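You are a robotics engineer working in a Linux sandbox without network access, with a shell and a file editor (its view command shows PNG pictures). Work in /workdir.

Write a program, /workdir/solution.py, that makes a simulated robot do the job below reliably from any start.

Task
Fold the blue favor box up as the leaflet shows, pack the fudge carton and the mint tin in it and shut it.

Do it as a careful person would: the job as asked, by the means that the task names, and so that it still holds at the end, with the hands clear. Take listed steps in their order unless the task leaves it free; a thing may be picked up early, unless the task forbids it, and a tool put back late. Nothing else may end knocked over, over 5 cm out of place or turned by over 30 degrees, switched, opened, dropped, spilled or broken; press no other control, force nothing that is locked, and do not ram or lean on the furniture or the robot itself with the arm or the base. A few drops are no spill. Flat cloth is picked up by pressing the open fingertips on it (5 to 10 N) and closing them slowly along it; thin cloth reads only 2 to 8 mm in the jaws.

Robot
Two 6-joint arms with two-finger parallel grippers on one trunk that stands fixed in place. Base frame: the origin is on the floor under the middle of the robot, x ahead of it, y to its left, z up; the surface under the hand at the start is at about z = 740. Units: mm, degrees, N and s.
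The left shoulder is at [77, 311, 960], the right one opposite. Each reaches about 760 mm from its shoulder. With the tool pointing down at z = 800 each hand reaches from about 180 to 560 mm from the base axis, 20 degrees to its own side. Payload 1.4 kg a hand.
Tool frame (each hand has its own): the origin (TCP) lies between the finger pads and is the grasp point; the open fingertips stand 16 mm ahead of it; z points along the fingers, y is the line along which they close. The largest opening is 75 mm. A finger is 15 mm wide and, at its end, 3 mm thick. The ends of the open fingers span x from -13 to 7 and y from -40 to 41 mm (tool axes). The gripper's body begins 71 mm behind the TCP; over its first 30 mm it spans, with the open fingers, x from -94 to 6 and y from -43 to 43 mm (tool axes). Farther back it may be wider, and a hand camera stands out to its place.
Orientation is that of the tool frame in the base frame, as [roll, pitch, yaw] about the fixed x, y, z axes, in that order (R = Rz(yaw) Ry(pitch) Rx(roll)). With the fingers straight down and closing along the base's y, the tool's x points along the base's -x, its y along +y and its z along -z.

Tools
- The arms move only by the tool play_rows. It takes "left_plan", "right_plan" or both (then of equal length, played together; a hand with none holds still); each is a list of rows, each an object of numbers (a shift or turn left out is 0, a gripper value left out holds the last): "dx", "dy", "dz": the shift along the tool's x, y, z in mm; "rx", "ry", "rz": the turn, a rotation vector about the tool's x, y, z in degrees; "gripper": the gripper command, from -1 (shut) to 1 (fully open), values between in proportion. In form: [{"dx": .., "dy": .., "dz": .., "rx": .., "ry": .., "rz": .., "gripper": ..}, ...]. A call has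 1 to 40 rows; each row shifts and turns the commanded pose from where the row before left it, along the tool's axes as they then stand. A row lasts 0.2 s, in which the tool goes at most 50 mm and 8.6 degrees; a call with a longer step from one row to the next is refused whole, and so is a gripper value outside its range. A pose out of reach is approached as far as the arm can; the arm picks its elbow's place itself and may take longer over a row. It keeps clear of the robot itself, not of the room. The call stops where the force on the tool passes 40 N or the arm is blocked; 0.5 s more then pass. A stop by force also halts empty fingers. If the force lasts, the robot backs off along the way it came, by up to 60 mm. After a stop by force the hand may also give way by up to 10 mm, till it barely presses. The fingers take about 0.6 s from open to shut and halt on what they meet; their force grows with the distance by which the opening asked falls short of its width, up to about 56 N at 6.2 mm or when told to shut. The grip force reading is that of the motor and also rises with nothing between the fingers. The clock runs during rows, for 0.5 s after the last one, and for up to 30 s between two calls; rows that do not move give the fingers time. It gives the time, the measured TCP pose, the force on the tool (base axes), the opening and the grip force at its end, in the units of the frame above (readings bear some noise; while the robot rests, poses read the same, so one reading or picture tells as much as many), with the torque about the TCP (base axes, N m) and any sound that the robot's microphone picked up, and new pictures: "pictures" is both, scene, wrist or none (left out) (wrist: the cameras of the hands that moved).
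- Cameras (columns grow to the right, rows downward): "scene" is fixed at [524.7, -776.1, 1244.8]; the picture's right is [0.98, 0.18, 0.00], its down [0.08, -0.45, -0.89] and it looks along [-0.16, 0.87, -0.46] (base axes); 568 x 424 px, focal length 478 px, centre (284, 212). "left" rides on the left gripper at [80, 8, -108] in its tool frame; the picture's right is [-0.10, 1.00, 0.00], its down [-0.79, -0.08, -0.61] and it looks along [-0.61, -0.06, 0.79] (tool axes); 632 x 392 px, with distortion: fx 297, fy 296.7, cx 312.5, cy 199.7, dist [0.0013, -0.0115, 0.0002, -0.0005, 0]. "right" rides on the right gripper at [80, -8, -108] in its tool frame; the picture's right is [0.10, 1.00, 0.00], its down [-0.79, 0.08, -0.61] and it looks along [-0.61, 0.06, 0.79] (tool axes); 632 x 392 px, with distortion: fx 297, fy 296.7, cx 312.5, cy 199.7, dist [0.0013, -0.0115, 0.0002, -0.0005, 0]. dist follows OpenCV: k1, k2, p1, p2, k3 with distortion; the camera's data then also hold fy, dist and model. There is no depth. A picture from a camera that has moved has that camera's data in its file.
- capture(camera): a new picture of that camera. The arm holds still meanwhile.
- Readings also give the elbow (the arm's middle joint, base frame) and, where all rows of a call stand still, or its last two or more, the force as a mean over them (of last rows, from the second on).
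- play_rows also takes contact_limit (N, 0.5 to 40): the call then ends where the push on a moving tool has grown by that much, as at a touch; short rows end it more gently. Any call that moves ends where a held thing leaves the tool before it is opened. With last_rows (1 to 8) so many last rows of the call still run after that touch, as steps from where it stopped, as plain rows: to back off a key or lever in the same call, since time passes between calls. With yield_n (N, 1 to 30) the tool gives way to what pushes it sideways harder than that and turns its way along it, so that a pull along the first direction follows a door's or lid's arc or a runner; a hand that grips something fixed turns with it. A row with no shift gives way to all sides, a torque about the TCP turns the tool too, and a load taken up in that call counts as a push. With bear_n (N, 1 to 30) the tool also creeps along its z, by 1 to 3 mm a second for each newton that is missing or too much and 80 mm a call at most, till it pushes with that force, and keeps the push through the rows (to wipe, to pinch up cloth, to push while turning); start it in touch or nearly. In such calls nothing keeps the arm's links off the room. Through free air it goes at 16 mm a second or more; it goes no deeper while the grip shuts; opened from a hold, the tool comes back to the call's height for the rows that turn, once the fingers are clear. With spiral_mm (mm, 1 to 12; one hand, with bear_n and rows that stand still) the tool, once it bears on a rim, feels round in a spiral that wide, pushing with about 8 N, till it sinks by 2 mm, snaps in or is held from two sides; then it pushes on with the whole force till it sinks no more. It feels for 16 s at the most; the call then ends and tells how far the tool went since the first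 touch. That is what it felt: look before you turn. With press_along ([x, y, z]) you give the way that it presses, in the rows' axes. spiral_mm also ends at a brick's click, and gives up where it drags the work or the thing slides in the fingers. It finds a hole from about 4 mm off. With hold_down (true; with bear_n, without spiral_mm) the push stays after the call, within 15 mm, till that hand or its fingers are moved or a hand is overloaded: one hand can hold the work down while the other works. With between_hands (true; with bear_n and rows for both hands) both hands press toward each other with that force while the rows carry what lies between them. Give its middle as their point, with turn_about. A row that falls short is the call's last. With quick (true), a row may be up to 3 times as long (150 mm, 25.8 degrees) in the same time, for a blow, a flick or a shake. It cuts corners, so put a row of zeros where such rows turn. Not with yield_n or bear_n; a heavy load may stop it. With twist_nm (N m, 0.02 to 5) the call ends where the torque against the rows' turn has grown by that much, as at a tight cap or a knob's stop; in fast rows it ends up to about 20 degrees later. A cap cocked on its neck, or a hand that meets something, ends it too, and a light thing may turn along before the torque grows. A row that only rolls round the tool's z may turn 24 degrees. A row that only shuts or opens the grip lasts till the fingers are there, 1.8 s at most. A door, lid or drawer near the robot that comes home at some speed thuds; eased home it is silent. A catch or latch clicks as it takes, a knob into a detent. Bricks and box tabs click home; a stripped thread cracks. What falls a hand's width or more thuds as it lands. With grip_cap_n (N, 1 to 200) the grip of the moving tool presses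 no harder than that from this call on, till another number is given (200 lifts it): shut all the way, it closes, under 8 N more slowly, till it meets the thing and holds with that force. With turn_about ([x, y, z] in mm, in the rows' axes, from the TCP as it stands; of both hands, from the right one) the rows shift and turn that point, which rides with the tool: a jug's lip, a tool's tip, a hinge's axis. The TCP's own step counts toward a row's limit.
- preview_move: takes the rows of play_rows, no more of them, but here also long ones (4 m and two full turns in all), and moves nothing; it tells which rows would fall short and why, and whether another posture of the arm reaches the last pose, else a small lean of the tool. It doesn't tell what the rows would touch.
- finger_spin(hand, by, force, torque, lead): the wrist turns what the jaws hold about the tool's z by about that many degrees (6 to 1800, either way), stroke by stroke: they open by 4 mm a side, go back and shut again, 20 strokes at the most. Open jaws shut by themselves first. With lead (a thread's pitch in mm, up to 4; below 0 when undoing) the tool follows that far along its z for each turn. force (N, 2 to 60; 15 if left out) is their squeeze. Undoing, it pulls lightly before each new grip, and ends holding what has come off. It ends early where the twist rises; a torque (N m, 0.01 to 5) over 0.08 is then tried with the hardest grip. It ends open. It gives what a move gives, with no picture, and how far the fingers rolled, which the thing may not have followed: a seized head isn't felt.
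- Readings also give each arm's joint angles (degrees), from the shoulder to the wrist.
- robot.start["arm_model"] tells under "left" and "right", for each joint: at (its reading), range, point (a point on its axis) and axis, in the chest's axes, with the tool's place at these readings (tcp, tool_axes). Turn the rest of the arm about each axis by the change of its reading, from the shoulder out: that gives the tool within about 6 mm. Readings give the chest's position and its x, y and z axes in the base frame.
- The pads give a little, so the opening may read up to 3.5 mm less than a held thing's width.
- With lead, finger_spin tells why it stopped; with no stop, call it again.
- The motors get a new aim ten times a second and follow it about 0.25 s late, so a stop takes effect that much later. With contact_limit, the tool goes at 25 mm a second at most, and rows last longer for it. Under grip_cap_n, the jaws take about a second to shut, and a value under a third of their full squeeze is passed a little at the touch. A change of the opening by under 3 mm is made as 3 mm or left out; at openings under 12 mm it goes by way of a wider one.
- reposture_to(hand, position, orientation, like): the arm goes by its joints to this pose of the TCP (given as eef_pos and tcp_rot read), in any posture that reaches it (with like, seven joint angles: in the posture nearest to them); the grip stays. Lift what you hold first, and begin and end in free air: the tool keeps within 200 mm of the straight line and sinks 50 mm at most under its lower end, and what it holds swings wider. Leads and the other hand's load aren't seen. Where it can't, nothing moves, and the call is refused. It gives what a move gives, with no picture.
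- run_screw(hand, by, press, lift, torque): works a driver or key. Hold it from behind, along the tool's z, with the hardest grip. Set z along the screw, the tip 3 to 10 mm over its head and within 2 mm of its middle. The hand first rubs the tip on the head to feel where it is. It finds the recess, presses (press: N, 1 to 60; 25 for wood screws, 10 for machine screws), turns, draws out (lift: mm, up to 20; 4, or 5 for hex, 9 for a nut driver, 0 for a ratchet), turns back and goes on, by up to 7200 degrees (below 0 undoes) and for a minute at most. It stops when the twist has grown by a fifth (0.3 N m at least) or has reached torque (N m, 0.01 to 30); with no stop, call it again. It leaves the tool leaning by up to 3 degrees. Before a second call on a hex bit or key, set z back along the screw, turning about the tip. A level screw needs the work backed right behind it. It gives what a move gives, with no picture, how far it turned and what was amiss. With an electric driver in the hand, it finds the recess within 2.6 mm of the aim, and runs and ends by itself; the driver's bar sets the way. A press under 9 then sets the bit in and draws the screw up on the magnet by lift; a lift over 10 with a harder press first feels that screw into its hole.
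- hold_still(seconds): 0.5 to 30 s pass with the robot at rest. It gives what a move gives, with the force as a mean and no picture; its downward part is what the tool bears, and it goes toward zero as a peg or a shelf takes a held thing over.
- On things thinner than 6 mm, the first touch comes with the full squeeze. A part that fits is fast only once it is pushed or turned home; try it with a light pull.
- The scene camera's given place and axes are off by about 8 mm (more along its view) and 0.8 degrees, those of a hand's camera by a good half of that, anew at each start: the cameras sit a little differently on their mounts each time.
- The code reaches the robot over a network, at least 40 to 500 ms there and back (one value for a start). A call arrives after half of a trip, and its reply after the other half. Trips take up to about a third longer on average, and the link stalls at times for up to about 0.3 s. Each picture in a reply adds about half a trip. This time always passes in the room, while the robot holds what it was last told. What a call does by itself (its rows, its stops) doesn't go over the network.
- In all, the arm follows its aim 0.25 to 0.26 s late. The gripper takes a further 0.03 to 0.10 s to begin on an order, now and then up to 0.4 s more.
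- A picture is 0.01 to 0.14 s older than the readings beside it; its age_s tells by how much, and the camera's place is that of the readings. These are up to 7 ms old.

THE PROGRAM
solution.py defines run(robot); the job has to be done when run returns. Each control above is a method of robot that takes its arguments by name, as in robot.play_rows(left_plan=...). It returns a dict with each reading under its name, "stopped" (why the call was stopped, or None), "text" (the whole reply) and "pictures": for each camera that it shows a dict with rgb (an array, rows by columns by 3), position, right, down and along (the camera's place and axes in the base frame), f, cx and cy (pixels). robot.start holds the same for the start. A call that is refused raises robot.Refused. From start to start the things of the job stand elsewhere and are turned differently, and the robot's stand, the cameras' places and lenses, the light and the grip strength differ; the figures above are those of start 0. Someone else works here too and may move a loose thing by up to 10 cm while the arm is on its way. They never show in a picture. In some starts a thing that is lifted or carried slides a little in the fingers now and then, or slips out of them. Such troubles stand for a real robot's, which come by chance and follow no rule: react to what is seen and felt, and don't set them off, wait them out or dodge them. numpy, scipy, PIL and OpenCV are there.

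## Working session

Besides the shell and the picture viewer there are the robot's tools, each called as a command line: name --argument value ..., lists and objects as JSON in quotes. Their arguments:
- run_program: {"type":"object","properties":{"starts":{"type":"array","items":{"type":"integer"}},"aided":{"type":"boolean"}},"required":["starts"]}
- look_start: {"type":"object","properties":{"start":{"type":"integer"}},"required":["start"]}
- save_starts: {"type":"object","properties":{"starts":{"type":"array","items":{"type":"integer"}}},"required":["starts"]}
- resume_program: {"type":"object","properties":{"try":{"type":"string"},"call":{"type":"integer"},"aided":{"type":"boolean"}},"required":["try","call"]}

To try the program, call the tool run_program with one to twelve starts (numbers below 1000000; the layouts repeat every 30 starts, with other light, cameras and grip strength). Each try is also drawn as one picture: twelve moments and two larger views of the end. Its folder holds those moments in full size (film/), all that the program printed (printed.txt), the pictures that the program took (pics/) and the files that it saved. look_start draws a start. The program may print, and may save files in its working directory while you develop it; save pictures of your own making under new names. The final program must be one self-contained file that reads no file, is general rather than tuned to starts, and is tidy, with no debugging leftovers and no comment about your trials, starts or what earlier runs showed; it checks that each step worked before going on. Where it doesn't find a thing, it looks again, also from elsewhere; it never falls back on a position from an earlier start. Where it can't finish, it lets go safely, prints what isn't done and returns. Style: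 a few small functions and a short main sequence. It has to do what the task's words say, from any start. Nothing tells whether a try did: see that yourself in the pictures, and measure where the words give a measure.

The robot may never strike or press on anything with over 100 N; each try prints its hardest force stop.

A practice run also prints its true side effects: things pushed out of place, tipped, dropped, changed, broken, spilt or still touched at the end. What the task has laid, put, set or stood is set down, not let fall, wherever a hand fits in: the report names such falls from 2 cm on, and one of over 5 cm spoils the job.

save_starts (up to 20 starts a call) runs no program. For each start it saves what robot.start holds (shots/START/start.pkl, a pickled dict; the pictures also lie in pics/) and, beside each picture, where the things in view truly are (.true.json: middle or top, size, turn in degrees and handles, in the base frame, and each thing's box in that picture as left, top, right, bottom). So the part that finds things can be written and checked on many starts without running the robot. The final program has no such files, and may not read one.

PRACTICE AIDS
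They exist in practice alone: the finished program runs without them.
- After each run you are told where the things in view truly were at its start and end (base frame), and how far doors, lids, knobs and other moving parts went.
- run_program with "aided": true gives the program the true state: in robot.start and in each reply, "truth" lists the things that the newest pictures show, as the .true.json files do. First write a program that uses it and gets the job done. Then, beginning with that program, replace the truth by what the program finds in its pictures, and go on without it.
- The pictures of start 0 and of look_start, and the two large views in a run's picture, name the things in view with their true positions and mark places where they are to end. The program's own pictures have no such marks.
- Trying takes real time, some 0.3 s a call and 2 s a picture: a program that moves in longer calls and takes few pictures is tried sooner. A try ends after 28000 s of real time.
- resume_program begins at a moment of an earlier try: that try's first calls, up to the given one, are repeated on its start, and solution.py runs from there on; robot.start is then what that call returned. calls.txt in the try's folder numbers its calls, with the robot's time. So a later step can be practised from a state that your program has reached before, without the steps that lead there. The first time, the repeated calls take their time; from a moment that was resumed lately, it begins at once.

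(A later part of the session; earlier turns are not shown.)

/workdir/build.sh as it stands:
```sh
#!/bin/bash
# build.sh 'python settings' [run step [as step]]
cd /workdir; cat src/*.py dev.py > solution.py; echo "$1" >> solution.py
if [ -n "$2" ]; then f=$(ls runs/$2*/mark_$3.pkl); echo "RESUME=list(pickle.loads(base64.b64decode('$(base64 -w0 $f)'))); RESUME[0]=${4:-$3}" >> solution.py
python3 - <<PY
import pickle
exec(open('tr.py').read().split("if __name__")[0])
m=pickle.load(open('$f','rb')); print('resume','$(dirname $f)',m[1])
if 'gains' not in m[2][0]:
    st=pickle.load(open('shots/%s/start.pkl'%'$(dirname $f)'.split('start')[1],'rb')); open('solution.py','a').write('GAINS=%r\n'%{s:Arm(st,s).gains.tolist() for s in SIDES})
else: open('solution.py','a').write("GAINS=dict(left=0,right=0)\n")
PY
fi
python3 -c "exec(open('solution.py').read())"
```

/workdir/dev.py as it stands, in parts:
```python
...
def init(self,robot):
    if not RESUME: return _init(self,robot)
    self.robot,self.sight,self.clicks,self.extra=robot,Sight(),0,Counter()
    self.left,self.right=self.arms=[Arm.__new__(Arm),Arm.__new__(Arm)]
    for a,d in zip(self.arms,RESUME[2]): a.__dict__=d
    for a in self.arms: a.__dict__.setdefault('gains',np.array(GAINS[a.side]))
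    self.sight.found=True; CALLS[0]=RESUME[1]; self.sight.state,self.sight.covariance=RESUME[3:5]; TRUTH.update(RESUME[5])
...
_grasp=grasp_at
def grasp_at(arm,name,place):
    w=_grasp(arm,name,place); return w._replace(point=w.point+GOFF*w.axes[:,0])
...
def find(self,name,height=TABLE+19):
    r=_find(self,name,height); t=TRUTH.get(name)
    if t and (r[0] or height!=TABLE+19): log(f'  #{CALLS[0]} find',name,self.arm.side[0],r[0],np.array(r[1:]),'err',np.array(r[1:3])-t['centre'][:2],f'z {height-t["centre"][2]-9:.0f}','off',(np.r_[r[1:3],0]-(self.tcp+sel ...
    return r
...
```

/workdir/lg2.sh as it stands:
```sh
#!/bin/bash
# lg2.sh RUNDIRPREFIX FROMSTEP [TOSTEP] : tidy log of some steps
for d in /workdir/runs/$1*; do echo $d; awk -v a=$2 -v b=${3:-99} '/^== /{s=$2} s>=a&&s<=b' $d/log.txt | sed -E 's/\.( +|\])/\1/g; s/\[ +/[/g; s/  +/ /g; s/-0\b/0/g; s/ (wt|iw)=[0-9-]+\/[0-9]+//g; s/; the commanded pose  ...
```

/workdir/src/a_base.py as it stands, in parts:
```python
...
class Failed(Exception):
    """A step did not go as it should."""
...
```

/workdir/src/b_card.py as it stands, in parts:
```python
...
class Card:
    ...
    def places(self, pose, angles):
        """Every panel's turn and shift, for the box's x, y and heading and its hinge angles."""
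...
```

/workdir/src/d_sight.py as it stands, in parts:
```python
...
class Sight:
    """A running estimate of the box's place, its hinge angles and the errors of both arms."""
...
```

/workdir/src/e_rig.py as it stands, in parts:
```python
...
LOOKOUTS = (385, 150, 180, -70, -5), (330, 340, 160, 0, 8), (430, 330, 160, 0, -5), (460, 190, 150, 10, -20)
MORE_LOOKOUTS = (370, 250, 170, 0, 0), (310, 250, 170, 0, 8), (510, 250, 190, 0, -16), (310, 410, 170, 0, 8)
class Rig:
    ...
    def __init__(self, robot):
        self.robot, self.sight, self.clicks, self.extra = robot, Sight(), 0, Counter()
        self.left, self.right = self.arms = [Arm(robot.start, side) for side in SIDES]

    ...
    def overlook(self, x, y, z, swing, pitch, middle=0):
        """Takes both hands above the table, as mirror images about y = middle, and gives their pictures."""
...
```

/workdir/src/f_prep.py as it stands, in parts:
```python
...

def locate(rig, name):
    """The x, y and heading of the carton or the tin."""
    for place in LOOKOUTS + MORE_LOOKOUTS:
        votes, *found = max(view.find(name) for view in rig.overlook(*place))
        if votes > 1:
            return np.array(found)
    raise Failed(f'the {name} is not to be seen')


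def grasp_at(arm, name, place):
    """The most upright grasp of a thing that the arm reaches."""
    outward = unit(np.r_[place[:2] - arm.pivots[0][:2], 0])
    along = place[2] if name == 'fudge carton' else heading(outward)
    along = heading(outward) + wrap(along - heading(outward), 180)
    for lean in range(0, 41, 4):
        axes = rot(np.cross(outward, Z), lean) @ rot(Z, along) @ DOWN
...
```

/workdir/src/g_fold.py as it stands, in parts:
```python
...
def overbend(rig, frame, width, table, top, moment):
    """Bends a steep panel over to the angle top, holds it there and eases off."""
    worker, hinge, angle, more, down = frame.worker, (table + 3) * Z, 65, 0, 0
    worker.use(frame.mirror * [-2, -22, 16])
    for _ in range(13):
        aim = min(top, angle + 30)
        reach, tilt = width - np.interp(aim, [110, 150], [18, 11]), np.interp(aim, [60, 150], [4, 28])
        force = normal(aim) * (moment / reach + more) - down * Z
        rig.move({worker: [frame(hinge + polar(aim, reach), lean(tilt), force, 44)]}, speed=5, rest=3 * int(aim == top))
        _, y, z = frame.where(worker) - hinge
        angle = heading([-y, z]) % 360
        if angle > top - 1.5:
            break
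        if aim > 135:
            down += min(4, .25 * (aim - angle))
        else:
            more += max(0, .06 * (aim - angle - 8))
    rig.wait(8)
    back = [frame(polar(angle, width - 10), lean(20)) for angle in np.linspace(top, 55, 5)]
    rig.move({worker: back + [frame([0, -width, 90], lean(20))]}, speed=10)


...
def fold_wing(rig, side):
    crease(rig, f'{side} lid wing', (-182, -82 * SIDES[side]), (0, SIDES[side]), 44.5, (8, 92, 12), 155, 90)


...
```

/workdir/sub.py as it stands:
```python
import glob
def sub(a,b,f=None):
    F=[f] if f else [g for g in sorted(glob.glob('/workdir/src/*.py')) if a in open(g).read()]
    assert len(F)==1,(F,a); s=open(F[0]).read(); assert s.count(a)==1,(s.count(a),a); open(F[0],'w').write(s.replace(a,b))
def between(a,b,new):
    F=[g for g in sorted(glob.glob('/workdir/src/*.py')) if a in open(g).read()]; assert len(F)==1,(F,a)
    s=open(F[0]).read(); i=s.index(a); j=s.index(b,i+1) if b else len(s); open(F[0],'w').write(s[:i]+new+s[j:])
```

```bash
cd /workdir && ./lg2.sh 108 11 12 | grep -E "overbend|step"; ./lg2.sh 108 17 | grep -E "runs|tuck_flap:(9|13)|shut:|step" | sed -E 's/ r\[.*w0 F\[[^]]*\]//' | cut -c1-120
```

```text
 #365 step lr ok 0.87 [341 87 451] err [-4 3 0] llw=-2/0 1s
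 411 overbend:8 r[-4 -2 22] d[-4 -4 0] w44 F[4 -1 0] fw=90 wt=82 iw=97 ls=90 lfe=90 lbe=85 llw=85 rs=91 rfe=90 rbe=88 
 412 overbend:8 r[-5 1 20] d[-5 -11 -1] w44 F[5 -1 -1] llw=91 
 413 overbend:8 r[-4 9 18] d[-4 -6 -2] w44 F[4 -1 0] llw=114 
 414 overbend:8 r[-5 16 12] d[-5 -8 -4] w44 F[0 -3 5] llw=143 
 415 overbend:8 r[-5 20 4] d[-5 -10 -6] w44 F[0 -1 7] llw=170 
 417 overbend:19 r[-3 -44 88] d[-3 1 -2] w44 F[-1 0 -4] llw=103 
 #420 step lr ok 0.77 [484 2 360] err [-5 2 0] llw=102/103 1s
 #422 step lr ok 0.85 [484 0 360] err [-5 0 0] rlw=2/0 1s
 446 overbend:8 l[-2 -3 28] d[-2 -5 1] w44 F[5 -1 1] rlw=84 BOX[0 1 0 0]
 447 overbend:8 l[-1 4 23] d[-1 -7 -1] w44 F[5 -1 1] rlw=98 
 448 overbend:8 l[-2 11 21] d[-2 -8 -2] w44 F[3 -2 1] rlw=116 
 449 overbend:8 l[-2 19 15] d[-2 -9 -3] w44 F[-1 -2 5] rlw=140 
 450 overbend:8 l[-2 23 10] d[-2 -8 -5] w44 F[-1 -2 6] rlw=156 
 452 overbend:19 l[-3 -46 85] d[-3 -2 -5] w44 F[-1 1 -4] rlw=94 BOX[-1 0 0 0]
 #455 step lr ok 0.87 [484 1 360] err [-4 1 0] rlw=93/94 1s
/workdir/runs/108_start19
 #588 step lr ok 0.87 [359 42 458] err [-5 5 0] bw=29/32 lid=4/0 lf=56/58 4s
 612 tuck_flap:9 l[2 98 88] d[2 3 -4] w42 F[5 -3 1] lid=64 lf=71 BOX[0 2 0 0]
 613 tuck_flap:9 l[2 92 88] d[2 1 -1] w39 F[5 -2 1] lf=87 
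 614 tuck_flap:9 l[2 90 89] d[2 2 2] w31 F[4 1 0] lf=104 
 615 tuck_flap:9 l[2 93 79] d[2 1 2] w31 F[-1 3 6] lid=68 lf=106 
 616 tuck_flap:9 l[1 94 71] d[1 1 0] w32 F[0 3 4] lid=71 
 617 tuck_flap:9 l[2 95 68] d[2 0 1] w34 F[0 3 4] 
 618 tuck_flap:13 l[3 101 66] d[3 -3 0] w45 F[-4 3 3] lid=75 lf=98 BOX[-1 3 0 0]
 619 tuck_flap:13 l[2 108 58] d[2 -2 -2] w51 F[-4 4 1] lid=87 lf=92 BOX[0 1 0 0]
 620 shut:8 l[2 107 51] d[2 3 -3] w38 F[4 -5 4] bw=88 lid=94 lf=86 BOX[0 1 1 0]
 622 shut:10 BOX[0 1 -1 0]
 623 shut:11 l[-1 104 170] d[3 0 0] w38 F[1 2 -3] 
 #625 step lr ok 0.87 [357 48 458] err [-6 1 1] bw=87/88 lid=87/94 lf=87/86 ls=94/90 lbe=85/90 8s
```

```bash
cd /workdir && python3 - <<'E'
from sub import *
sub("down += min(4, .25 * (aim - angle))","down += min(2.5, .4 + .1 * (aim - angle))")
sub("    for _ in range(13):\n        aim = min(top","    for _ in range(16):\n        aim = min(top")
sub("44.5, (8, 92, 12), 155, 90)","44.5, (8, 92, 12), 154, 90)")
E
./build.sh "VERB=2; KEEP=1; WATCH=('overbend','tuck_flap','shut','lift')"; awk 'length>120{print FILENAME":"FNR": "length}' src/*.py
```

```text
src/d_sight.py:93: 121
src/g_fold.py:199: 123
src/g_fold.py:207: 131
src/g_fold.py:228: 129
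src/h_shut.py:65: 124
src/h_shut.py:82: 125
```

run_program --starts '[21,23,24,27,28,29]' --aided true

```text
start 21: the program ran to its end; ended at 1330 s after 552 calls; force stops 0; side effects: none; picture: runs/109_start21/film.png
truly, at the start (base frame, mm): blue favor box middle [372.0, -105.0, 741.0], turned 16.0 degrees; fudge carton middle [462.0, 191.0, 749.0], turned 29.0 degrees; blue favor box inside top [372.0, -104.0, 743.0], turned 16.0 degrees; mint tin middle [380.0, -440.0, 749.0], turned -63.0 degrees; blue favor box left front ear middle [289.0, -220.0, 741.0], turned to -0.0 degrees (shut 90.0, open 0.0); blue favor box inner wall middle [412.0, -244.0, 741.0], turned to -0.0 degrees (shut 90.0, open 0.0); blue favor box wall top middle [404.0, -217.0, 741.0], turned to -0.0 degrees (shut 90.0, open 0.0); blue favor box front wall middle [397.0, -189.0, 741.0], turned to -0.0 degrees (shut 90.0, open 0.0); blue favor box left side middle [265.0, -136.0, 741.0], turned to -0.0 degrees (shut 90.0, open 0.0); blue favor box right front ear middle [504.0, -158.0, 741.0], turned to -0.0 degrees (shut 90.0, open 0.0); blue favor box left back ear middle [241.0, -53.0, 741.0], turned to 0.0 degrees (shut 90.0, open 0.0); blue favor box right side middle [480.0, -74.0, 741.0], turned to -0.0 degrees (shut 90.0, open 0.0); blue favor box back wall middle [348.0, -21.0, 741.0], turned to -0.0 degrees (shut 90.0, open 0.0); blue favor box right back ear middle [456.0, 9.0, 741.0], turned to 0.0 degrees (shut 90.0, open 0.0); blue favor box lid flap middle [304.0, 132.0, 741.0], turned to 0.0 degrees (shut 90.0, open 0.0); blue favor box left lid wing middle [228.0, 32.0, 741.0], turned to 0.0 degrees (shut 90.0, open 0.0)
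truly, at the end (base frame, mm): blue favor box wall top middle [359.0, 102.0, 792.0], turned to 93.8 degrees (shut 90.0, open 0.0); blue favor box front wall middle [358.0, 105.0, 767.0], turned to 89.5 degrees (shut 90.0, open 0.0); blue favor box inner wall middle [359.0, 98.0, 767.0], turned to 85.4 degrees (shut 90.0, open 0.0); blue favor box lid flap middle [360.0, 94.0, 767.0], turned to 85.4 degrees (shut 90.0, open 0.0); blue favor box back wall middle [375.0, -18.0, 767.0], turned to 87.7 degrees (shut 90.0, open 0.0); blue favor box lid middle [368.0, 37.0, 790.0], turned to 94.3 degrees (shut 90.0, open 0.0); blue favor box left side middle [452.0, 56.0, 767.0], turned to 91.1 degrees (shut 90.0, open 0.0); blue favor box right lid wing middle [288.0, 29.0, 772.0], turned to 96.1 degrees (shut 90.0, open 0.0); blue favor box right side middle [281.0, 32.0, 767.0], turned to 89.7 degrees (shut 90.0, open 0.0); leaflet middle [745.0, -210.0, 873.0], turned -83.0 degrees
truly, parts that move: blue favor box left front ear turns from 90 (shut) to 0 (open) degrees: -0 at the start, -31.6 to 150.5 on the way, 89.6 at the end; blue favor box inner wall turns from 90 (shut) to 0 (open) degrees: -0 at the start, -0.9 to 111.7 on the way, 85.4 at the end; blue favor box wall top turns from 90 (shut) to 0 (open) degrees: -0 at the start, -0 to 98.5 on the way, 93.8 at the end; blue favor box front wall turns from 90 (shut) to 0 (open) degrees: -0 at the start, -0.1 to 90.5 on the way, 89.5 at the end; blue favor box left side turns from 90 (shut) to 0 (open) degrees: -0 at the start, -0 to 147.7 on the way, 91.1 at the end; blue favor box right front ear turns from 90 (shut) to 0 (open) degrees: -0 at the start, -35.6 to 149.9 on the way, 89.6 at the end; blue favor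 box left back ear turns from 90 (shut) to 0 (open) degrees: 0 at the start, -31.6 to 148.3 on the way, 89.5 at the end; blue favor box right side turns from 90 (shut) to 0 (open) degrees: -0 at the start, -0 to 148.6 on the way, 89.7 at the end
The box is folded, packed and shut.

start 23: the program ran to its end; ended at 1365 s after 576 calls; force stops 0; side effects: none; picture: runs/109_start23/film.png
truly, at the start (base frame, mm): blue favor box middle [421.0, -100.0, 741.0], turned -95.0 degrees; fudge carton middle [422.0, 177.0, 749.0], turned -165.0 degrees; blue favor box inside top [423.0, -100.0, 743.0], turned -95.0 degrees; mint tin middle [344.0, -394.0, 749.0], turned -97.0 degrees; blue favor box left front ear middle [344.0, 20.0, 741.0], turned to -0.0 degrees (shut 90.0, open 0.0); blue favor box inner wall middle [277.0, -87.0, 741.0], turned to -0.0 degrees (shut 90.0, open 0.0); blue favor box wall top middle [306.0, -89.0, 741.0], turned to -0.0 degrees (shut 90.0, open 0.0); blue favor box front wall middle [334.0, -92.0, 741.0], turned to -0.0 degrees (shut 90.0, open 0.0); blue favor box left side middle [431.0, 12.0, 741.0], turned to -0.0 degrees (shut 90.0, open 0.0); blue favor box right front ear middle [324.0, -203.0, 741.0], turned to -0.0 degrees (shut 90.0, open 0.0); blue favor box right side middle [411.0, -212.0, 741.0], turned to -0.0 degrees (shut 90.0, open 0.0); blue favor box left back ear middle [518.0, 4.0, 741.0], turned to 0.0 degrees (shut 90.0, open 0.0); blue favor box right back ear middle [497.0, -219.0, 741.0], turned to 0.0 degrees (shut 90.0, open 0.0); blue favor box back wall middle [508.0, -108.0, 741.0], turned to -0.0 degrees (shut 90.0, open 0.0); blue favor box left lid wing middle [602.0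, -15.0, 741.0], turned to 0.0 degrees (shut 90.0, open 0.0); blue favor box right lid wing middle [583.0, -216.0, 741.0], turned to 0.0 degrees (shut 90.0, open 0.0)
truly, at the end (base frame, mm): blue favor box middle [357.0, 52.0, 741.0], turned -173.0 degrees; blue favor box wall top middle [350.0, 110.0, 793.0], turned to 85.5 degrees (shut 90.0, open 0.0); blue favor box front wall middle [350.0, 114.0, 767.0], turned to 89.5 degrees (shut 90.0, open 0.0); blue favor box inner wall middle [351.0, 106.0, 768.0], turned to 93.7 degrees (shut 90.0, open 0.0); blue favor box lid flap middle [351.0, 102.0, 769.0], turned to 85.9 degrees (shut 90.0, open 0.0); blue favor box back wall middle [365.0, -10.0, 767.0], turned to 87.6 degrees (shut 90.0, open 0.0); blue favor box lid middle [358.0, 45.0, 791.0], turned to 93.8 degrees (shut 90.0, open 0.0); blue favor box left side middle [443.0, 63.0, 767.0], turned to 90.1 degrees (shut 90.0, open 0.0); blue favor box right lid wing middle [277.0, 38.0, 772.0], turned to 92.5 degrees (shut 90.0, open 0.0); blue favor box right side middle [272.0, 42.0, 767.0], turned to 90.9 degrees (shut 90.0, open 0.0)
truly, parts that move: blue favor box left front ear turns from 90 (shut) to 0 (open) degrees: -0 at the start, -63.2 to 150.7 on the way, 89.6 at the end; blue favor box inner wall turns from 90 (shut) to 0 (open) degrees: -0 at the start, -0 to 113 on the way, 93.7 at the end; blue favor box wall top turns from 90 (shut) to 0 (open) degrees: -0 at the start, -0 to 98.7 on the way, 85.5 at the end; blue favor box front wall turns from 90 (shut) to 0 (open) degrees: -0 at the start, -0.1 to 90.5 on the way, 89.5 at the end; blue favor box left side turns from 90 (shut) to 0 (open) degrees: -0 at the start, -0 to 157 on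 the way, 90.1 at the end; blue favor box right front ear turns from 90 (shut) to 0 (open) degrees: -0 at the start, -62.7 to 150.8 on the way, 89.6 at the end; blue favor box right side turns from 90 (shut) to 0 (open) degrees: -0 at the start, -0 to 156.7 on the way, 90.9 at the end; blue favor box left back ear turns from 90 (shut) to 0 (open) degrees: 0 at the start, -65.6 to 148.1 on the way, 89.5 at the end
The box is folded, packed and shut.

start 24: the program ran to its end; ended at 1257 s after 556 calls; force stops 0; side effects: none; picture: runs/109_start24/film.png
truly, at the start (base frame, mm): blue favor box middle [419.0, -89.0, 741.0], turned -107.0 degrees; fudge carton middle [453.0, 126.0, 749.0], turned 150.0 degrees; blue favor box inside top [421.0, -89.0, 743.0], turned -107.0 degrees; mint tin middle [429.0, -415.0, 749.0], turned 37.0 degrees; blue favor box left front ear middle [369.0, 44.0, 741.0], turned to -0.0 degrees (shut 90.0, open 0.0); blue favor box right front ear middle [302.0, -170.0, 741.0], turned to -0.0 degrees (shut 90.0, open 0.0); blue favor box right side middle [386.0, -196.0, 741.0], turned to -0.0 degrees (shut 90.0, open 0.0)
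truly, at the end (base frame, mm): mint tin middle [429.0, -415.0, 749.0], turned 37.0 degrees; blue favor box wall top middle [356.0, 100.0, 793.0], turned to 84.2 degrees (shut 90.0, open 0.0); blue favor box front wall middle [356.0, 104.0, 767.0], turned to 89.5 degrees (shut 90.0, open 0.0); blue favor box inner wall middle [356.0, 97.0, 768.0], turned to 95.3 degrees (shut 90.0, open 0.0); blue favor box lid flap middle [357.0, 92.0, 769.0], turned to 85.9 degrees (shut 90.0, open 0.0); blue favor box back wall middle [369.0, -20.0, 767.0], turned to 87.6 degrees (shut 90.0, open 0.0); blue favor box lid middle [363.0, 35.0, 791.0], turned to 93.5 degrees (shut 90.0, open 0.0); blue favor box left side middle [448.0, 51.0, 767.0], turned to 91.0 degrees (shut 90.0, open 0.0); blue favor box right lid wing middle [282.0, 29.0, 773.0], turned to 92.5 degrees (shut 90.0, open 0.0); blue favor box right side middle [276.0, 33.0, 767.0], turned to 90.4 degrees (shut 90.0, open 0.0)
truly, parts that move: blue favor box left front ear turns from 90 (shut) to 0 (open) degrees: -0 at the start, -52.1 to 150.1 on the way, 89.6 at the end; blue favor box right front ear turns from 90 (shut) to 0 (open) degrees: -0 at the start, -54.6 to 149.5 on the way, 89.6 at the end; blue favor box right side turns from 90 (shut) to 0 (open) degrees: -0 at the start, -0 to 153.8 on the way, 90.4 at the end; blue favor box front wall turns from 90 (shut) to 0 (open) degrees: -0 at the start, -0.1 to 90.5 on the way, 89.5 at the end; blue favor box right back ear turns from 90 (shut) to 0 (open) degrees: 0 at the start, -54.6 to 148.4 on the way, 89.5 at the end; blue favor box wall top turns from 90 (shut) to 0 (open) degrees: -0 at the start, -0 to 98.5 on the way, 84.2 at the end; blue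 favor box back wall turns from 90 (shut) to 0 (open) degrees: -0 at the start, -3.2 to 90.5 on the way, 87.6 at the end; blue favor box inner wall turns from 90 (shut) to 0 (open) degrees: -0 at the start, -1.1 to 110.4 on the way, 95.3 at the end
The box is folded, packed and shut.

start 27: the program ran to its end; ended at 1443 s after 575 calls; force stops 0; side effects: none; picture: runs/109_start27/film.png
truly, at the start (base frame, mm): blue favor box middle [508.0, -181.0, 741.0], turned -14.0 degrees; fudge carton middle [382.0, 238.0, 749.0], turned 67.0 degrees; blue favor box inside top [509.0, -179.0, 743.0], turned -14.0 degrees; mint tin middle [406.0, -452.0, 749.0], turned 121.0 degrees; blue favor box left front ear middle [379.0, -239.0, 741.0], turned to -0.0 degrees (shut 90.0, open 0.0); blue favor box left side middle [399.0, -154.0, 741.0], turned to -0.0 degrees (shut 90.0, open 0.0); blue favor box left back ear middle [420.0, -70.0, 741.0], turned to 0.0 degrees (shut 90.0, open 0.0); blue favor box front wall middle [487.0, -265.0, 741.0], turned to -0.0 degrees (shut 90.0, open 0.0); blue favor box wall top middle [481.0, -293.0, 741.0], turned to -0.0 degrees (shut 90.0, open 0.0); blue favor box left lid wing middle [451.0, 10.0, 741.0], turned to 0.0 degrees (shut 90.0, open 0.0); blue favor box inner wall middle [474.0, -321.0, 741.0], turned to -0.0 degrees (shut 90.0, open 0.0); blue favor box back wall middle [529.0, -96.0, 741.0], turned to -0.0 degrees (shut 90.0, open 0.0); blue favor box lid middle [548.0, -16.0, 741.0], turned to -0.0 degrees (shut 90.0, open 0.0); blue favor box right front ear middle [596.0, -292.0, 741.0], turned to -0.0 degrees (shut 90.0, open 0.0); blue favor box lid flap middle [567.0, 59.0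, 741.0], turned to 0.0 degrees (shut 90.0, open 0.0); blue favor box right side middle [617.0, -207.0, 741.0], turned to -0.0 degrees (shut 90.0, open 0.0)
truly, at the end (base frame, mm): blue favor box wall top middle [351.0, 106.0, 793.0], turned to 87.9 degrees (shut 90.0, open 0.0); blue favor box front wall middle [350.0, 110.0, 767.0], turned to 89.4 degrees (shut 90.0, open 0.0); blue favor box inner wall middle [351.0, 103.0, 768.0], turned to 91.3 degrees (shut 90.0, open 0.0); blue favor box lid flap middle [352.0, 98.0, 768.0], turned to 85.9 degrees (shut 90.0, open 0.0); blue favor box back wall middle [366.0, -14.0, 767.0], turned to 87.6 degrees (shut 90.0, open 0.0); blue favor box lid middle [359.0, 41.0, 791.0], turned to 93.9 degrees (shut 90.0, open 0.0); blue favor box left lid wing middle [439.0, 54.0, 772.0], turned to 93.7 degrees (shut 90.0, open 0.0); blue favor box left side middle [443.0, 59.0, 767.0], turned to 91.1 degrees (shut 90.0, open 0.0); blue favor box right lid wing middle [279.0, 34.0, 772.0], turned to 96.6 degrees (shut 90.0, open 0.0); blue favor box right side middle [272.0, 38.0, 767.0], turned to 90.1 degrees (shut 90.0, open 0.0)
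truly, parts that move: blue favor box left front ear turns from 90 (shut) to 0 (open) degrees: -0 at the start, -63.2 to 149.4 on the way, 89.6 at the end; blue favor box left side turns from 90 (shut) to 0 (open) degrees: -0 at the start, -0 to 156.7 on the way, 91.1 at the end; blue favor box left back ear turns from 90 (shut) to 0 (open) degrees: 0 at the start, -64.1 to 148.4 on the way, 89.5 at the end; blue favor box front wall turns from 90 (shut) to 0 (open) degrees: -0 at the start, -0 to 90.6 on the way, 89.4 at the end; blue favor box wall top turns from 90 (shut) to 0 (open) degrees: -0 at the start, -0 to 98.5 on the way, 87.9 at the end; blue favor box left lid wing turns from 90 (shut) to 0 (open) degrees: 0 at the start, 0 to 157.8 on the way, 93.7 at the end; blue favor box inner wall turns from 90 (shut) to 0 (open) degrees: -0 at the start, -0.9 to 112 on the way, 91.3 at the end; blue favor box back wall turns from 90 (shut) to 0 (open) degrees: -0 at the start, -3.1 to 90.5 on the way, 87.6 at the end
The box is folded, packed and shut.

start 28: the program ran to its end; ended at 1368 s after 606 calls; force stops 0; side effects: none; picture: runs/109_start28/film.png
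truly, at the start (base frame, mm): blue favor box middle [442.0, 2.0, 741.0], turned 127.0 degrees; fudge carton middle [284.0, 235.0, 749.0], turned 10.0 degrees; blue favor box inside top [441.0, 1.0, 743.0], turned 127.0 degrees; mint tin middle [287.0, -307.0, 749.0], turned 6.0 degrees; blue favor box left lid wing middle [366.0, -182.0, 741.0], turned to 0.0 degrees (shut 90.0, open 0.0); blue favor box right side middle [374.0, 91.0, 741.0], turned to -0.0 degrees (shut 90.0, open 0.0); blue favor box right back ear middle [305.0, 39.0, 741.0], turned to 0.0 degrees (shut 90.0, open 0.0); blue favor box left back ear middle [441.0, -140.0, 741.0], turned to 0.0 degrees (shut 90.0, open 0.0); blue favor box right front ear middle [444.0, 144.0, 741.0], turned to -0.0 degrees (shut 90.0, open 0.0); blue favor box lid middle [307.0, -101.0, 741.0], turned to -0.0 degrees (shut 90.0, open 0.0); blue favor box lid flap middle [246.0, -147.0, 741.0], turned to 0.0 degrees (shut 90.0, open 0.0); blue favor box right lid wing middle [244.0, -22.0, 741.0], turned to 0.0 degrees (shut 90.0, open 0.0); blue favor box back wall middle [373.0, -51.0, 741.0], turned to -0.0 degrees (shut 90.0, open 0.0); blue favor box left side middle [510.0, -87.0, 741.0], turned to -0.0 degrees (shut 90.0, open 0.0); blue favor box front wall middle [512.0, 55.0, 741.0], turned to -0.0 degrees (shut 90.0, open 0.0); blue favor box wall top middle [535.0, 72.0, 741.0], turned to -0.0 degrees (shut 90.0, open 0.0)
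truly, at the end (base frame, mm): blue favor box wall top middle [360.0, 100.0, 793.0], turned to 87.9 degrees (shut 90.0, open 0.0); blue favor box front wall middle [360.0, 103.0, 767.0], turned to 89.4 degrees (shut 90.0, open 0.0); blue favor box inner wall middle [361.0, 96.0, 768.0], turned to 91.3 degrees (shut 90.0, open 0.0); blue favor box lid flap middle [361.0, 92.0, 769.0], turned to 86.1 degrees (shut 90.0, open 0.0); blue favor box back wall middle [376.0, -20.0, 767.0], turned to 87.6 degrees (shut 90.0, open 0.0); blue favor box lid middle [369.0, 35.0, 791.0], turned to 93.6 degrees (shut 90.0, open 0.0); blue favor box left side middle [454.0, 53.0, 767.0], turned to 89.5 degrees (shut 90.0, open 0.0); blue favor box right lid wing middle [289.0, 27.0, 773.0], turned to 95.3 degrees (shut 90.0, open 0.0); blue favor box right side middle [282.0, 31.0, 767.0], turned to 90.0 degrees (shut 90.0, open 0.0); leaflet middle [770.0, -30.0, 873.0], turned -94.0 degrees
truly, parts that move: blue favor box left lid wing turns from 90 (shut) to 0 (open) degrees: 0 at the start, 0 to 160 on the way, 94.7 at the end; blue favor box right side turns from 90 (shut) to 0 (open) degrees: -0 at the start, -0 to 157.6 on the way, 90 at the end; blue favor box right back ear turns from 90 (shut) to 0 (open) degrees: 0 at the start, -67.7 to 148.8 on the way, 89.5 at the end; blue favor box left back ear turns from 90 (shut) to 0 (open) degrees: 0 at the start, -33.5 to 136.3 on the way, 89.4 at the end; blue favor box right front ear turns from 90 (shut) to 0 (open) degrees: -0 at the start, -64 to 151.5 on the way, 89.6 at the end; blue favor box lid turns from 90 (shut) to 0 (open) degrees: -0 at the start, -0.2 to 93.7 on the way, 93.6 at the end; blue favor box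 lid flap turns from 90 (shut) to 0 (open) degrees: 0 at the start, 0 to 113 on the way, 86.1 at the end; blue favor box right lid wing turns from 90 (shut) to 0 (open) degrees: 0 at the start, 0 to 160.8 on the way, 95.3 at the end
Trouble while trying to fold the left lid wing: a hand could not follow its path
Trouble while trying to fold the lid flap: the panel slipped off the finger
The box is folded, packed and shut.

start 29: the program ran to its end; ended at 2128 s after 800 calls; force stops 0; side effects: none; picture: runs/109_start29/film.png
truly, at the start (base frame, mm): blue favor box middle [418.0, 151.0, 741.0], turned -99.0 degrees; fudge carton middle [553.0, 345.0, 749.0], turned 145.0 degrees; blue favor box inside top [420.0, 150.0, 743.0], turned -99.0 degrees; mint tin middle [524.0, -52.0, 749.0], turned -172.0 degrees; blue favor box left front ear middle [349.0, 275.0, 741.0], turned to -0.0 degrees (shut 90.0, open 0.0); blue favor box left side middle [435.0, 262.0, 741.0], turned to -0.0 degrees (shut 90.0, open 0.0); blue favor box inner wall middle [275.0, 172.0, 741.0], turned to -0.0 degrees (shut 90.0, open 0.0)
truly, at the end (base frame, mm): blue favor box wall top middle [351.0, 108.0, 792.0], turned to 95.0 degrees (shut 90.0, open 0.0); blue favor box front wall middle [350.0, 111.0, 767.0], turned to 89.5 degrees (shut 90.0, open 0.0); blue favor box inner wall middle [351.0, 104.0, 767.0], turned to 84.2 degrees (shut 90.0, open 0.0); blue favor box lid flap middle [352.0, 100.0, 768.0], turned to 85.5 degrees (shut 90.0, open 0.0); blue favor box back wall middle [367.0, -12.0, 767.0], turned to 87.7 degrees (shut 90.0, open 0.0); blue favor box lid middle [359.0, 43.0, 791.0], turned to 94.2 degrees (shut 90.0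, open 0.0); blue favor box left lid wing middle [439.0, 56.0, 772.0], turned to 94.5 degrees (shut 90.0, open 0.0); blue favor box left side middle [444.0, 61.0, 767.0], turned to 91.1 degrees (shut 90.0, open 0.0); blue favor box right lid wing middle [280.0, 34.0, 772.0], turned to 95.8 degrees (shut 90.0, open 0.0); blue favor box right side middle [273.0, 38.0, 767.0], turned to 90.9 degrees (shut 90.0, open 0.0)
truly, parts that move: blue favor box left front ear turns from 90 (shut) to 0 (open) degrees: -0 at the start, -31.9 to 151 on the way, 89.6 at the end; blue favor box left side turns from 90 (shut) to 0 (open) degrees: -0 at the start, -0 to 147.7 on the way, 91.1 at the end; blue favor box inner wall turns from 90 (shut) to 0 (open) degrees: -0 at the start, -8.7 to 109.7 on the way, 84.2 at the end; blue favor box front wall turns from 90 (shut) to 0 (open) degrees: -0 at the start, -0.2 to 90 on the way, 89.5 at the end; blue favor box wall top turns from 90 (shut) to 0 (open) degrees: -0 at the start, -0 to 157.4 on the way, 95 at the end; blue favor box right side turns from 90 (shut) to 0 (open) degrees: -0 at the start, -0 to 148.2 on the way, 90.9 at the end; blue favor box right front ear turns from 90 (shut) to 0 (open) degrees: -0 at the start, -33.8 to 148.9 on the way, 89.6 at the end; blue favor box back wall turns from 90 (shut) to 0 (open) degrees: -0 at the start, -4.7 to 90.5 on the way, 87.7 at the end
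Trouble while trying to fold the front wall and the wall top and the inner wall: the panel slipped off the finger
Trouble while trying to fold the lid flap: the panel slipped off the finger
The box is folded, packed and shut.
```

```bash
cd /workdir; ./lg2.sh 109_start24 2 3; ./lg2.sh 109_start24 15 16; ./lg2.sh 109_start28 9 11 | grep -vE " lift:|overbend:" | cut -c1-260; ./lg2.sh 109_start29 8 8 | grep -vE " lift:|overbend:"
```

```text
/workdir/runs/109_start24
== 2 set the fudge carton aside call 10 t 16
 #12 find fudge carton l 14 [454 128 150] err [1 2] z 1 off 
 #12 find fudge carton r 3 [454 138 149] err [1 12] z 1 off 
 #17 find fudge carton l 15 [452 129 150] err [-1 3] z 1 off 
 #23 find fudge carton l 0 [0 0 0] err [-331 -416] z 0 off [331 -418]
 #32 find fudge carton l 11 [332 414 180] err [-2 2] z 1 off 
== 3 set the mint tin aside call 32 t 63
 #38 find mint tin r 11 [429 -410 90] err [0 5] z 1 off 
/workdir/runs/109_start24
== 15 pack the fudge carton call 485 t 1109
 #487 pack lr ok 0.89 [360 35 99] err [-1 1 0] 1s
 #491 find fudge carton l 11 [330 414 180] err [-4 2] z 1 off 
 #494 find fudge carton l 10 [331 416 180] err [-2 4] z 1 off 
 #502 find fudge carton l 1 [395 36 99] err [-3 5] z -2 off [2 -1]
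 #509 pack lr ok 0.91 [360 36 99] err [-1 2 0] 1s
 #511 find fudge carton l 14 [391 34 100] err [-2 -1] z -2 off 
 #511 find fudge carton r 12 [393 39 100] err [0 4] z -2 off 
== 16 pack the mint tin call 511 t 1155
 #513 pack lr ok 0.91 [360 36 99] err [-1 2 0] 1s
 #517 find mint tin r 3 [387 20 106] err [-42 435] z 1 off 
/workdir/runs/109_start28
== 9 fold the left back ear call 279 t 614
 #281 step lr ok 0.85 [344 88 91] err [-8 2 0] lbe=-17/-16 2s
 #283 hold rl ok 0.89 [345 87 91] err [-7 1 0] 1s
 #287 fold_ear l ok 0.72 [345 86 91] err [-7 0 0] 0s
 #297 step lr ok 0.85 [364 87 85] err [-10 1 0] lbe=82/81 2s
== 10 fold the right back ear call 297 t 671
 #299 step lr ok 0.86 [365 87 85] err [-9 1 0] rbe=-37/-37 2s
 #302 carry l ok 0.73 [365 88 85] err [-9 2 0] 0s
 #311 bring lr ok 0.85 [343 83 90] err [-9 1 0] 1s
 #313 hold rl ok 0.88 [344 84 90] err [-8 2 0] 1s
 #317 fold_ear l ok 0.87 [345 83 90] err [-7 1 0] 0s
 #327 step lr ok 0.86 [340 85 91] err [-9 2 0] rbe=90/88 2s
== 11 fold the left lid wing call 327 t 750
 #329 step lr ok 0.90 [341 84 91] err [-8 1 0] llw=-2/0 2s
 #332 carry l ok 0.72 [341 84 91] err [-8 1 0] 1s
 #341 bring lr ok 0.81 [428 34 34] err [-9 1 0] 1s
 #344 carry l ok 0.77 [429 34 34] err [-8 1 0] 0s
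 ! ("left hand out of reach, approached as far as the arm can: row 1 (row 1: the arm can't take that pose from this posture; short by 0.0 mm and 3.0 degrees)", [('left', [24.3, 67.5, 0.0, 43.5, 66.9, 89.7, 25.4], [24.4, 
 ('right', [-6.1, 3.9, 0.0, 117.7, 55.1, 89.6, -7.2], [-6.2, 2.9, 117.7, 54.4, 90.7, -6.4])])
 TROUBLE #350 a hand could not follow its path ['step:1279', 'bring:883', 'carry:871', 'grip:608']
 #358 step lr ok 0.81 [485 2 0] err [-8 1 0] llw=0/0 2s
 #360 hold lr ok 0.73 [484 3 0] err [-9 2 0] 1s
 #364 meet r ok 0.79 [485 4 0] err [-8 3 0] 0s
 #373 meet r ok 0.78 [485 4 0] err [-8 3 0] 0s
 #389 step lr ok 0.79 [485 2 0] err [-8 1 0] llw=95/95 2s
/workdir/runs/109_start29
== 8 fold the front wall and the wall top and the inner wall call 245 t 675
 #247 step lr ok 0.84 [344 93 90] err [1 1 0] fw=5/0 4s
 #249 hold rl ok 0.88 [344 93 90] err [1 1 0] fw=5/0 1s
 #253 meet l ok 0.87 [344 94 90] err [1 1 0] fw=4/0 0s
 TROUBLE #260 the panel slipped off the finger ['step:1280', 'fold_front:1117', 'lift_front:1051', 'nip:952']
 #268 step lr ok 0.87 [344 92 90] err [1 0 0] fw=6/0 iw=-2/-1 4s
 #270 hold rl ok 0.93 [344 92 90] err [1 0 0] fw=5/0 1s
 #274 meet l ok 0.87 [344 93 90] err [1 1 0] fw=5/0 0s
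 #284 meet l ok 0.61 [344 93 90] err [2 1 0] fw=5/1 0s
 #299 step lr ok 0.72 [343 92 90] err [1 0 0] fw=29/22 4s
 #301 hold rl ok 0.88 [344 92 90] err [2 0 0] 1s
 #305 roll_front l ok 0.70 [344 92 90] err [2 0 0] 0s
 #349 step lr ok 0.81 [344 93 90] err [1 -1 -1] fw=7/5 5s
 #351 hold rl ok 0.91 [344 93 91] err [1 -1 0] 1s
 #355 roll_front l ok 0.81 [344 94 91] err [1 0 0] 0s
 #397 step lr FAIL 0.49 [346 121 88] err [-3 40 0] fw=81/16 iw=60/-2 lfe=85/90 rs=82/88 10s
 #399 step lrlr FAIL 0.38 [346 121 88] err [-3 40 0] fw=79/16 iw=58/-2 lfe=85/90 rs=82/88 17s
 #399 step lr ok 0.75 [351 81 88] err [2 0 0] fw=79/16 iw=58/-2 lfe=85/90 rs=82/88 1s
 #401 step lr ok 0.78 [350 81 88] err [1 0 0] fw=18/16 iw=49/-2 4s
 #403 hold rl ok 0.84 [350 81 88] err [1 0 0] iw=51/-2 1s
 #407 roll_front l ok 0.80 [349 83 89] err [0 2 1] iw=56/-2 0s
 #449 step lr FAIL 0.49 [353 109 86] err [-1 41 0] fw=85/15 8s
 #451 step lrlr FAIL 0.39 [353 109 86] err [-1 41 0] fw=84/15 16s
 #451 step lr ok 0.74 [355 69 86] err [1 1 0] fw=84/15 1s
 #453 step lr ok 0.84 [355 68 86] err [1 0 0] fw=17/15 4s
 #455 hold rl ok 0.86 [355 69 87] err [1 1 1] 1s
 #459 roll_front l ok 0.80 [355 70 87] err [1 2 1] 0s
 ! heard: click, click
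 #483 step lr ok 0.77 [356 68 87] err [2 0 1] fw=89/90 4s
```

```bash
cd /workdir && awk '/^== /{s=$2} s==8' runs/109_start29/log.txt | sed -E 's/\.( +|\])/\1/g; s/\[ +/[/g; s/  +/ /g; s/-0\b/0/g' | cut -c1-170 | head -60; sed -n '245p;299p;349p' runs/109_start29/calls.txt
```

```text
== 8 fold the front wall and the wall top and the inner wall call 245 t 675
 #247 step lr ok 0.84 [344 93 90] err [1 1 0] fw=5/0 wt=-5/0 iw=-5/0 4s
 #249 hold rl ok 0.88 [344 93 90] err [1 1 0] fw=5/0 wt=-5/0 iw=-5/0 1s
 #253 meet l ok 0.87 [344 94 90] err [1 1 0] fw=4/0 wt=-5/0 iw=-5/0 0s
 256 lift:16 l[3 -101 8] d[3 5 -2] w57 F[0 -9 -4] fw=3 wt=2 iw=2 lfe=90 rfe=88 BOX[-105 -89 0 87]
 257 lift:16 l[3 -99 19] d[3 1 -3] w57 F[0 -9 -3] fw=5 wt=7 iw=6 
 258 lift:16 l[3 -95 30] d[3 0 -4] w57 F[0 -10 -2] fw=7 wt=11 iw=10 
 259 lift:16 l[2 -87 41] d[2 1 -3] w57 F[-6 -12 3] wt=20 iw=14 
 260 lift:16 l[10 -45 40] d[10 38 -10] w56 F[-5 -2 1] fw=0 wt=9 iw=-1 
 TROUBLE #260 the panel slipped off the finger ['step:1280', 'fold_front:1117', 'lift_front:1051', 'nip:952']
 #268 step lr ok 0.87 [344 92 90] err [1 0 0] fw=6/0 wt=-2/9 iw=-2/-1 4s
 #270 hold rl ok 0.93 [344 92 90] err [1 0 0] fw=5/0 wt=-2/9 1s
 #274 meet l ok 0.87 [344 93 90] err [1 1 0] fw=5/0 wt=-2/9 0s
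 277 lift:16 l[3 -99 11] d[3 2 0] w57 F[0 -9 -2] wt=17 iw=4 BOX[-1 1 0 0]
 278 lift:16 l[2 -94 22] d[2 3 0] w57 F[0 -9 -1] wt=26 iw=10 
 279 lift:16 l[2 -84 34] d[2 6 1] w57 F[-4 -10 4] wt=38 iw=14 
 280 lift:16 l[3 -63 42] d[3 17 -1] w57 F[-4 -6 5] wt=66 
 #284 meet l ok 0.61 [344 93 90] err [2 1 0] fw=5/1 wt=16/36 iw=-2/2 0s
 287 lift:16 l[0 -90 11] d[0 9 0] w56 F[0 -1 -2] wt=41 iw=3 
 288 lift:16 l[0 -82 20] d[0 5 0] w56 F[-1 -2 -3] wt=49 iw=5 
 289 lift:16 l[0 -73 28] d[0 4 -2] w56 F[-1 -2 -3] fw=5 wt=55 iw=6 
 290 lift:16 l[0 -64 35] d[0 3 -3] w56 F[0 -3 -4] fw=8 wt=60 
 291 lift:16 l[-1 -54 40] d[-1 2 -4] w56 F[0 -2 -5] fw=12 wt=65 iw=9 
 292 lift:16 l[0 -45 47] d[0 -2 -2] w57 F[0 -4 -4] fw=20 wt=66 
 293 lift:16 l[0 -38 53] d[0 -5 -2] w57 F[0 -4 -4] fw=28 
 294 lift:16 l[0 -28 60] d[0 -6 -1] w57 F[1 -3 -3] fw=39 
 295 lift:16 l[-1 -16 65] d[-1 -4 0] w57 F[-5 -5 0] fw=50 wt=64 
 #299 step lr ok 0.72 [343 92 90] err [1 0 0] fw=29/22 wt=23/36 iw=23/2 4s
 #301 hold rl ok 0.88 [344 92 90] err [2 0 0] wt=19/36 iw=19/2 1s
 #305 roll_front l ok 0.70 [344 92 90] err [2 0 0] wt=18/37 iw=18/3 0s
 #349 step lr ok 0.81 [344 93 90] err [1 -1 -1] fw=7/5 wt=49/86 iw=51/10 5s
 #351 hold rl ok 0.91 [344 93 91] err [1 -1 0] wt=48/86 iw=50/10 1s
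 #355 roll_front l ok 0.81 [344 94 91] err [1 0 0] wt=49/86 iw=53/10 0s
 #397 step lr FAIL 0.49 [346 121 88] err [-3 40 0] fw=81/16 wt=60/94 iw=60/-2 lfe=85/90 rs=82/88 10s
 #399 step lrlr FAIL 0.38 [346 121 88] err [-3 40 0] fw=79/16 wt=58/94 iw=58/-2 lfe=85/90 rs=82/88 17s
 #399 step lr ok 0.75 [351 81 88] err [2 0 0] fw=79/16 wt=58/94 iw=58/-2 lfe=85/90 rs=82/88 1s
 #401 step lr ok 0.78 [350 81 88] err [1 0 0] fw=18/16 wt=47/94 iw=49/-2 4s
 #403 hold rl ok 0.84 [350 81 88] err [1 0 0] wt=44/94 iw=51/-2 1s
 #407 roll_front l ok 0.80 [349 83 89] err [0 2 1] wt=45/93 iw=56/-2 0s
 #449 step lr FAIL 0.49 [353 109 86] err [-1 41 0] fw=85/15 wt=68/94 iw=68/0 8s
 #451 step lrlr FAIL 0.39 [353 109 86] err [-1 41 0] fw=84/15 wt=70/94 iw=70/0 16s
 #451 step lr ok 0.74 [355 69 86] err [1 1 0] fw=84/15 wt=70/94 iw=70/0 1s
 #453 step lr ok 0.84 [355 68 86] err [1 0 0] fw=17/15 wt=47/94 iw=50/0 4s
 #455 hold rl ok 0.86 [355 69 87] err [1 1 1] wt=43/94 iw=53/0 1s
 #459 roll_front l ok 0.80 [355 70 87] err [1 2 1] wt=45/93 iw=57/0 0s
 ! heard: click, click
 #483 step lr ok 0.77 [356 68 87] err [2 0 1] fw=89/90 wt=82/95 iw=82/85 4s
245 675.1 s play_rows
299 802.1 s play_rows
349 917.0 s play_rows
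```

```bash
cd /workdir && for d in runs/10[0379]*; do awk '/^== /{s=$2} s==8' $d/log.txt | grep " step " | sed -E 's/.*err \[[^]]*\]//; s/ [0-9]+s$//' | tr '\n' '|' | sed "s|^|$(basename $d) |"; echo; done
```

```text
100_start10  fw=-0/0 wt=1/0 iw=0/-0| fw=25/23 wt=9/20 iw=9/1| fw=89/90 wt=82/84 iw=82/95|
100_start11  fw=-0/0 wt=1/0 iw=0/0| fw=24/23 wt=7/13 iw=6/1| fw=89/90 wt=88/84 iw=88/95|
100_start8  fw=-3/-0 wt=3/0 iw=2/0| fw=21/21 wt=17/30 iw=20/3| fw=89/90 wt=80/82 iw=80/97|
100_start9  fw=5/0 wt=-5/-0 iw=-5/-0| fw=21/20 wt=12/23 iw=12/1| fw=90/90 wt=83/80 iw=83/100|
103_start12  fw=-1/0 wt=2/0 iw=1/0| fw=17/16 wt=18/33 iw=19/3| fw=89/89 wt=85/87 iw=85/93|
103_start14  fw=-2/0 wt=3/0 iw=2/0| fw=25/25 wt=11/20 iw=10/1| fw=89/90 wt=84/83 iw=84/96|
103_start15  fw=-1/-0 wt=2/0 iw=1/0| fw=22/21 wt=13/24 iw=13/3| fw=89/90 wt=50/82 iw=52/97|
103_start16  fw=0/0 wt=0/0 iw=-0/0| fw=24/23 wt=14/27 iw=14/3| fw=88/90 wt=82/82 iw=82/97|
107_start17  fw=-3/0 wt=3/0 iw=2/0| fw=25/27 wt=8/10 iw=7/1| fw=89/90 wt=89/82 iw=89/97|
107_start18  fw=-2/0 wt=2/0 iw=1/0| fw=24/23 wt=7/14 iw=7/1| fw=89/90 wt=78/82 iw=78/97|
107_start19  fw=5/0 wt=-5/0 iw=-5/-0| fw=5/-0 wt=-3/4 iw=-4/-2| fw=20/19 wt=18/34 iw=18/1| fw=90/90 wt=84/82 iw=84/97|
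107_start20  fw=-1/-0 wt=2/0 iw=1/0| fw=27/26 wt=4/8 iw=3/1| fw=89/90 wt=83/84 iw=83/95|
107_start25  fw=1/0 wt=-0/0 iw=-1/0| fw=27/28 wt=6/10 iw=6/1| fw=88/90 wt=86/83 iw=86/97|
107_start26  fw=2/0 wt=-1/-0 iw=-1/-0| fw=24/22 wt=6/13 iw=6/1| fw=89/90 wt=84/84 iw=84/96|
109_start21  fw=1/-0 wt=-0/0 iw=-1/0| fw=27/25 wt=6/13 iw=5/1| fw=88/90 wt=77/84 iw=77/95|
109_start23  fw=-2/0 wt=3/0 iw=2/0| fw=24/24 wt=15/27 iw=16/4| fw=89/90 wt=53/82 iw=57/97|
109_start24  fw=-2/0 wt=3/0 iw=2/0| fw=23/23 wt=9/17 iw=9/1| fw=89/90 wt=86/83 iw=86/96|
109_start27  fw=3/0 wt=-2/0 iw=-3/0| fw=24/26 wt=9/12 iw=9/1| fw=90/90 wt=84/83 iw=84/96|
109_start28  fw=-1/0 wt=-0/-0 iw=-1/-0| fw=25/26 wt=7/9 iw=6/1| fw=89/90 wt=91/83 iw=91/96|
109_start29  fw=5/-0 wt=-5/0 iw=-5/0| fw=6/0 wt=-2/9 iw=-2/-1| fw=29/22 wt=23/36 iw=23/2| fw=7/5 wt=49/86 iw=51/10| fw=81/16 wt=60/94 iw=60/-2 lfe=85/90 rs=82/88| fw=79/16 wt=58/94 iw=58/-2 lfe=85/90 rs=82/88| fw=79/16 wt=58/94 iw=58/-2 lfe=85/90 rs=82/88| fw=18/16 wt=47/94 iw=49/-2| fw=85/15 wt=68/94 iw=68/-0| fw=84/15 wt=70/94 iw=70/-0| fw=84/15 wt=70/94 iw=70/-0| fw=17/15 wt=47/94 iw=50/-0| fw=89/90 wt=82/95 iw=82/85|
```

```bash
cd /workdir && python3 - <<'E'
from sub import *
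between("def locate(rig, name):","def grasp_at(",'''def locate(rig, name):
    """The x, y and heading of the carton or the tin; the other one's label must not be taken for it."""
    others, best = [place for other, place in rig.places.items() if other != name], (0,)
    for lookout in LOOKOUTS + MORE_LOOKOUTS:
        found = [view.find(name) for view in rig.overlook(*lookout)]
        best = max([best] + [seen for seen in found if all(np.hypot(*(place - seen[1:])[:2]) > 32 for place in others)])
        if best[0] > 5:
            break
    if best[0] < 2:
        raise Failed(f'the {name} is not to be seen')
    rig.places[name] = np.array(best[1:])
    return rig.places[name]


''')
sub("""        self.robot, self.sight, self.clicks, self.extra = robot, Sight(), 0, Counter()
""","""        self.robot, self.sight, self.clicks = robot, Sight(), 0
        self.places, self.extra = {}, Counter()  # where the things were last seen; how much farther creases are bent
""")
sub("self.robot,self.sight,self.clicks,self.extra=robot,Sight(),0,Counter()","self.robot,self.sight,self.clicks,self.extra,self.places=robot,Sight(),0,Counter(),{}","/workdir/dev.py")
E
./build.sh "VERB=2; KEEP=1; STOP=8; WATCH=('lift','roll_front','pinch')" 109_start29 8
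```

```text
resume runs/109_start29 245
```

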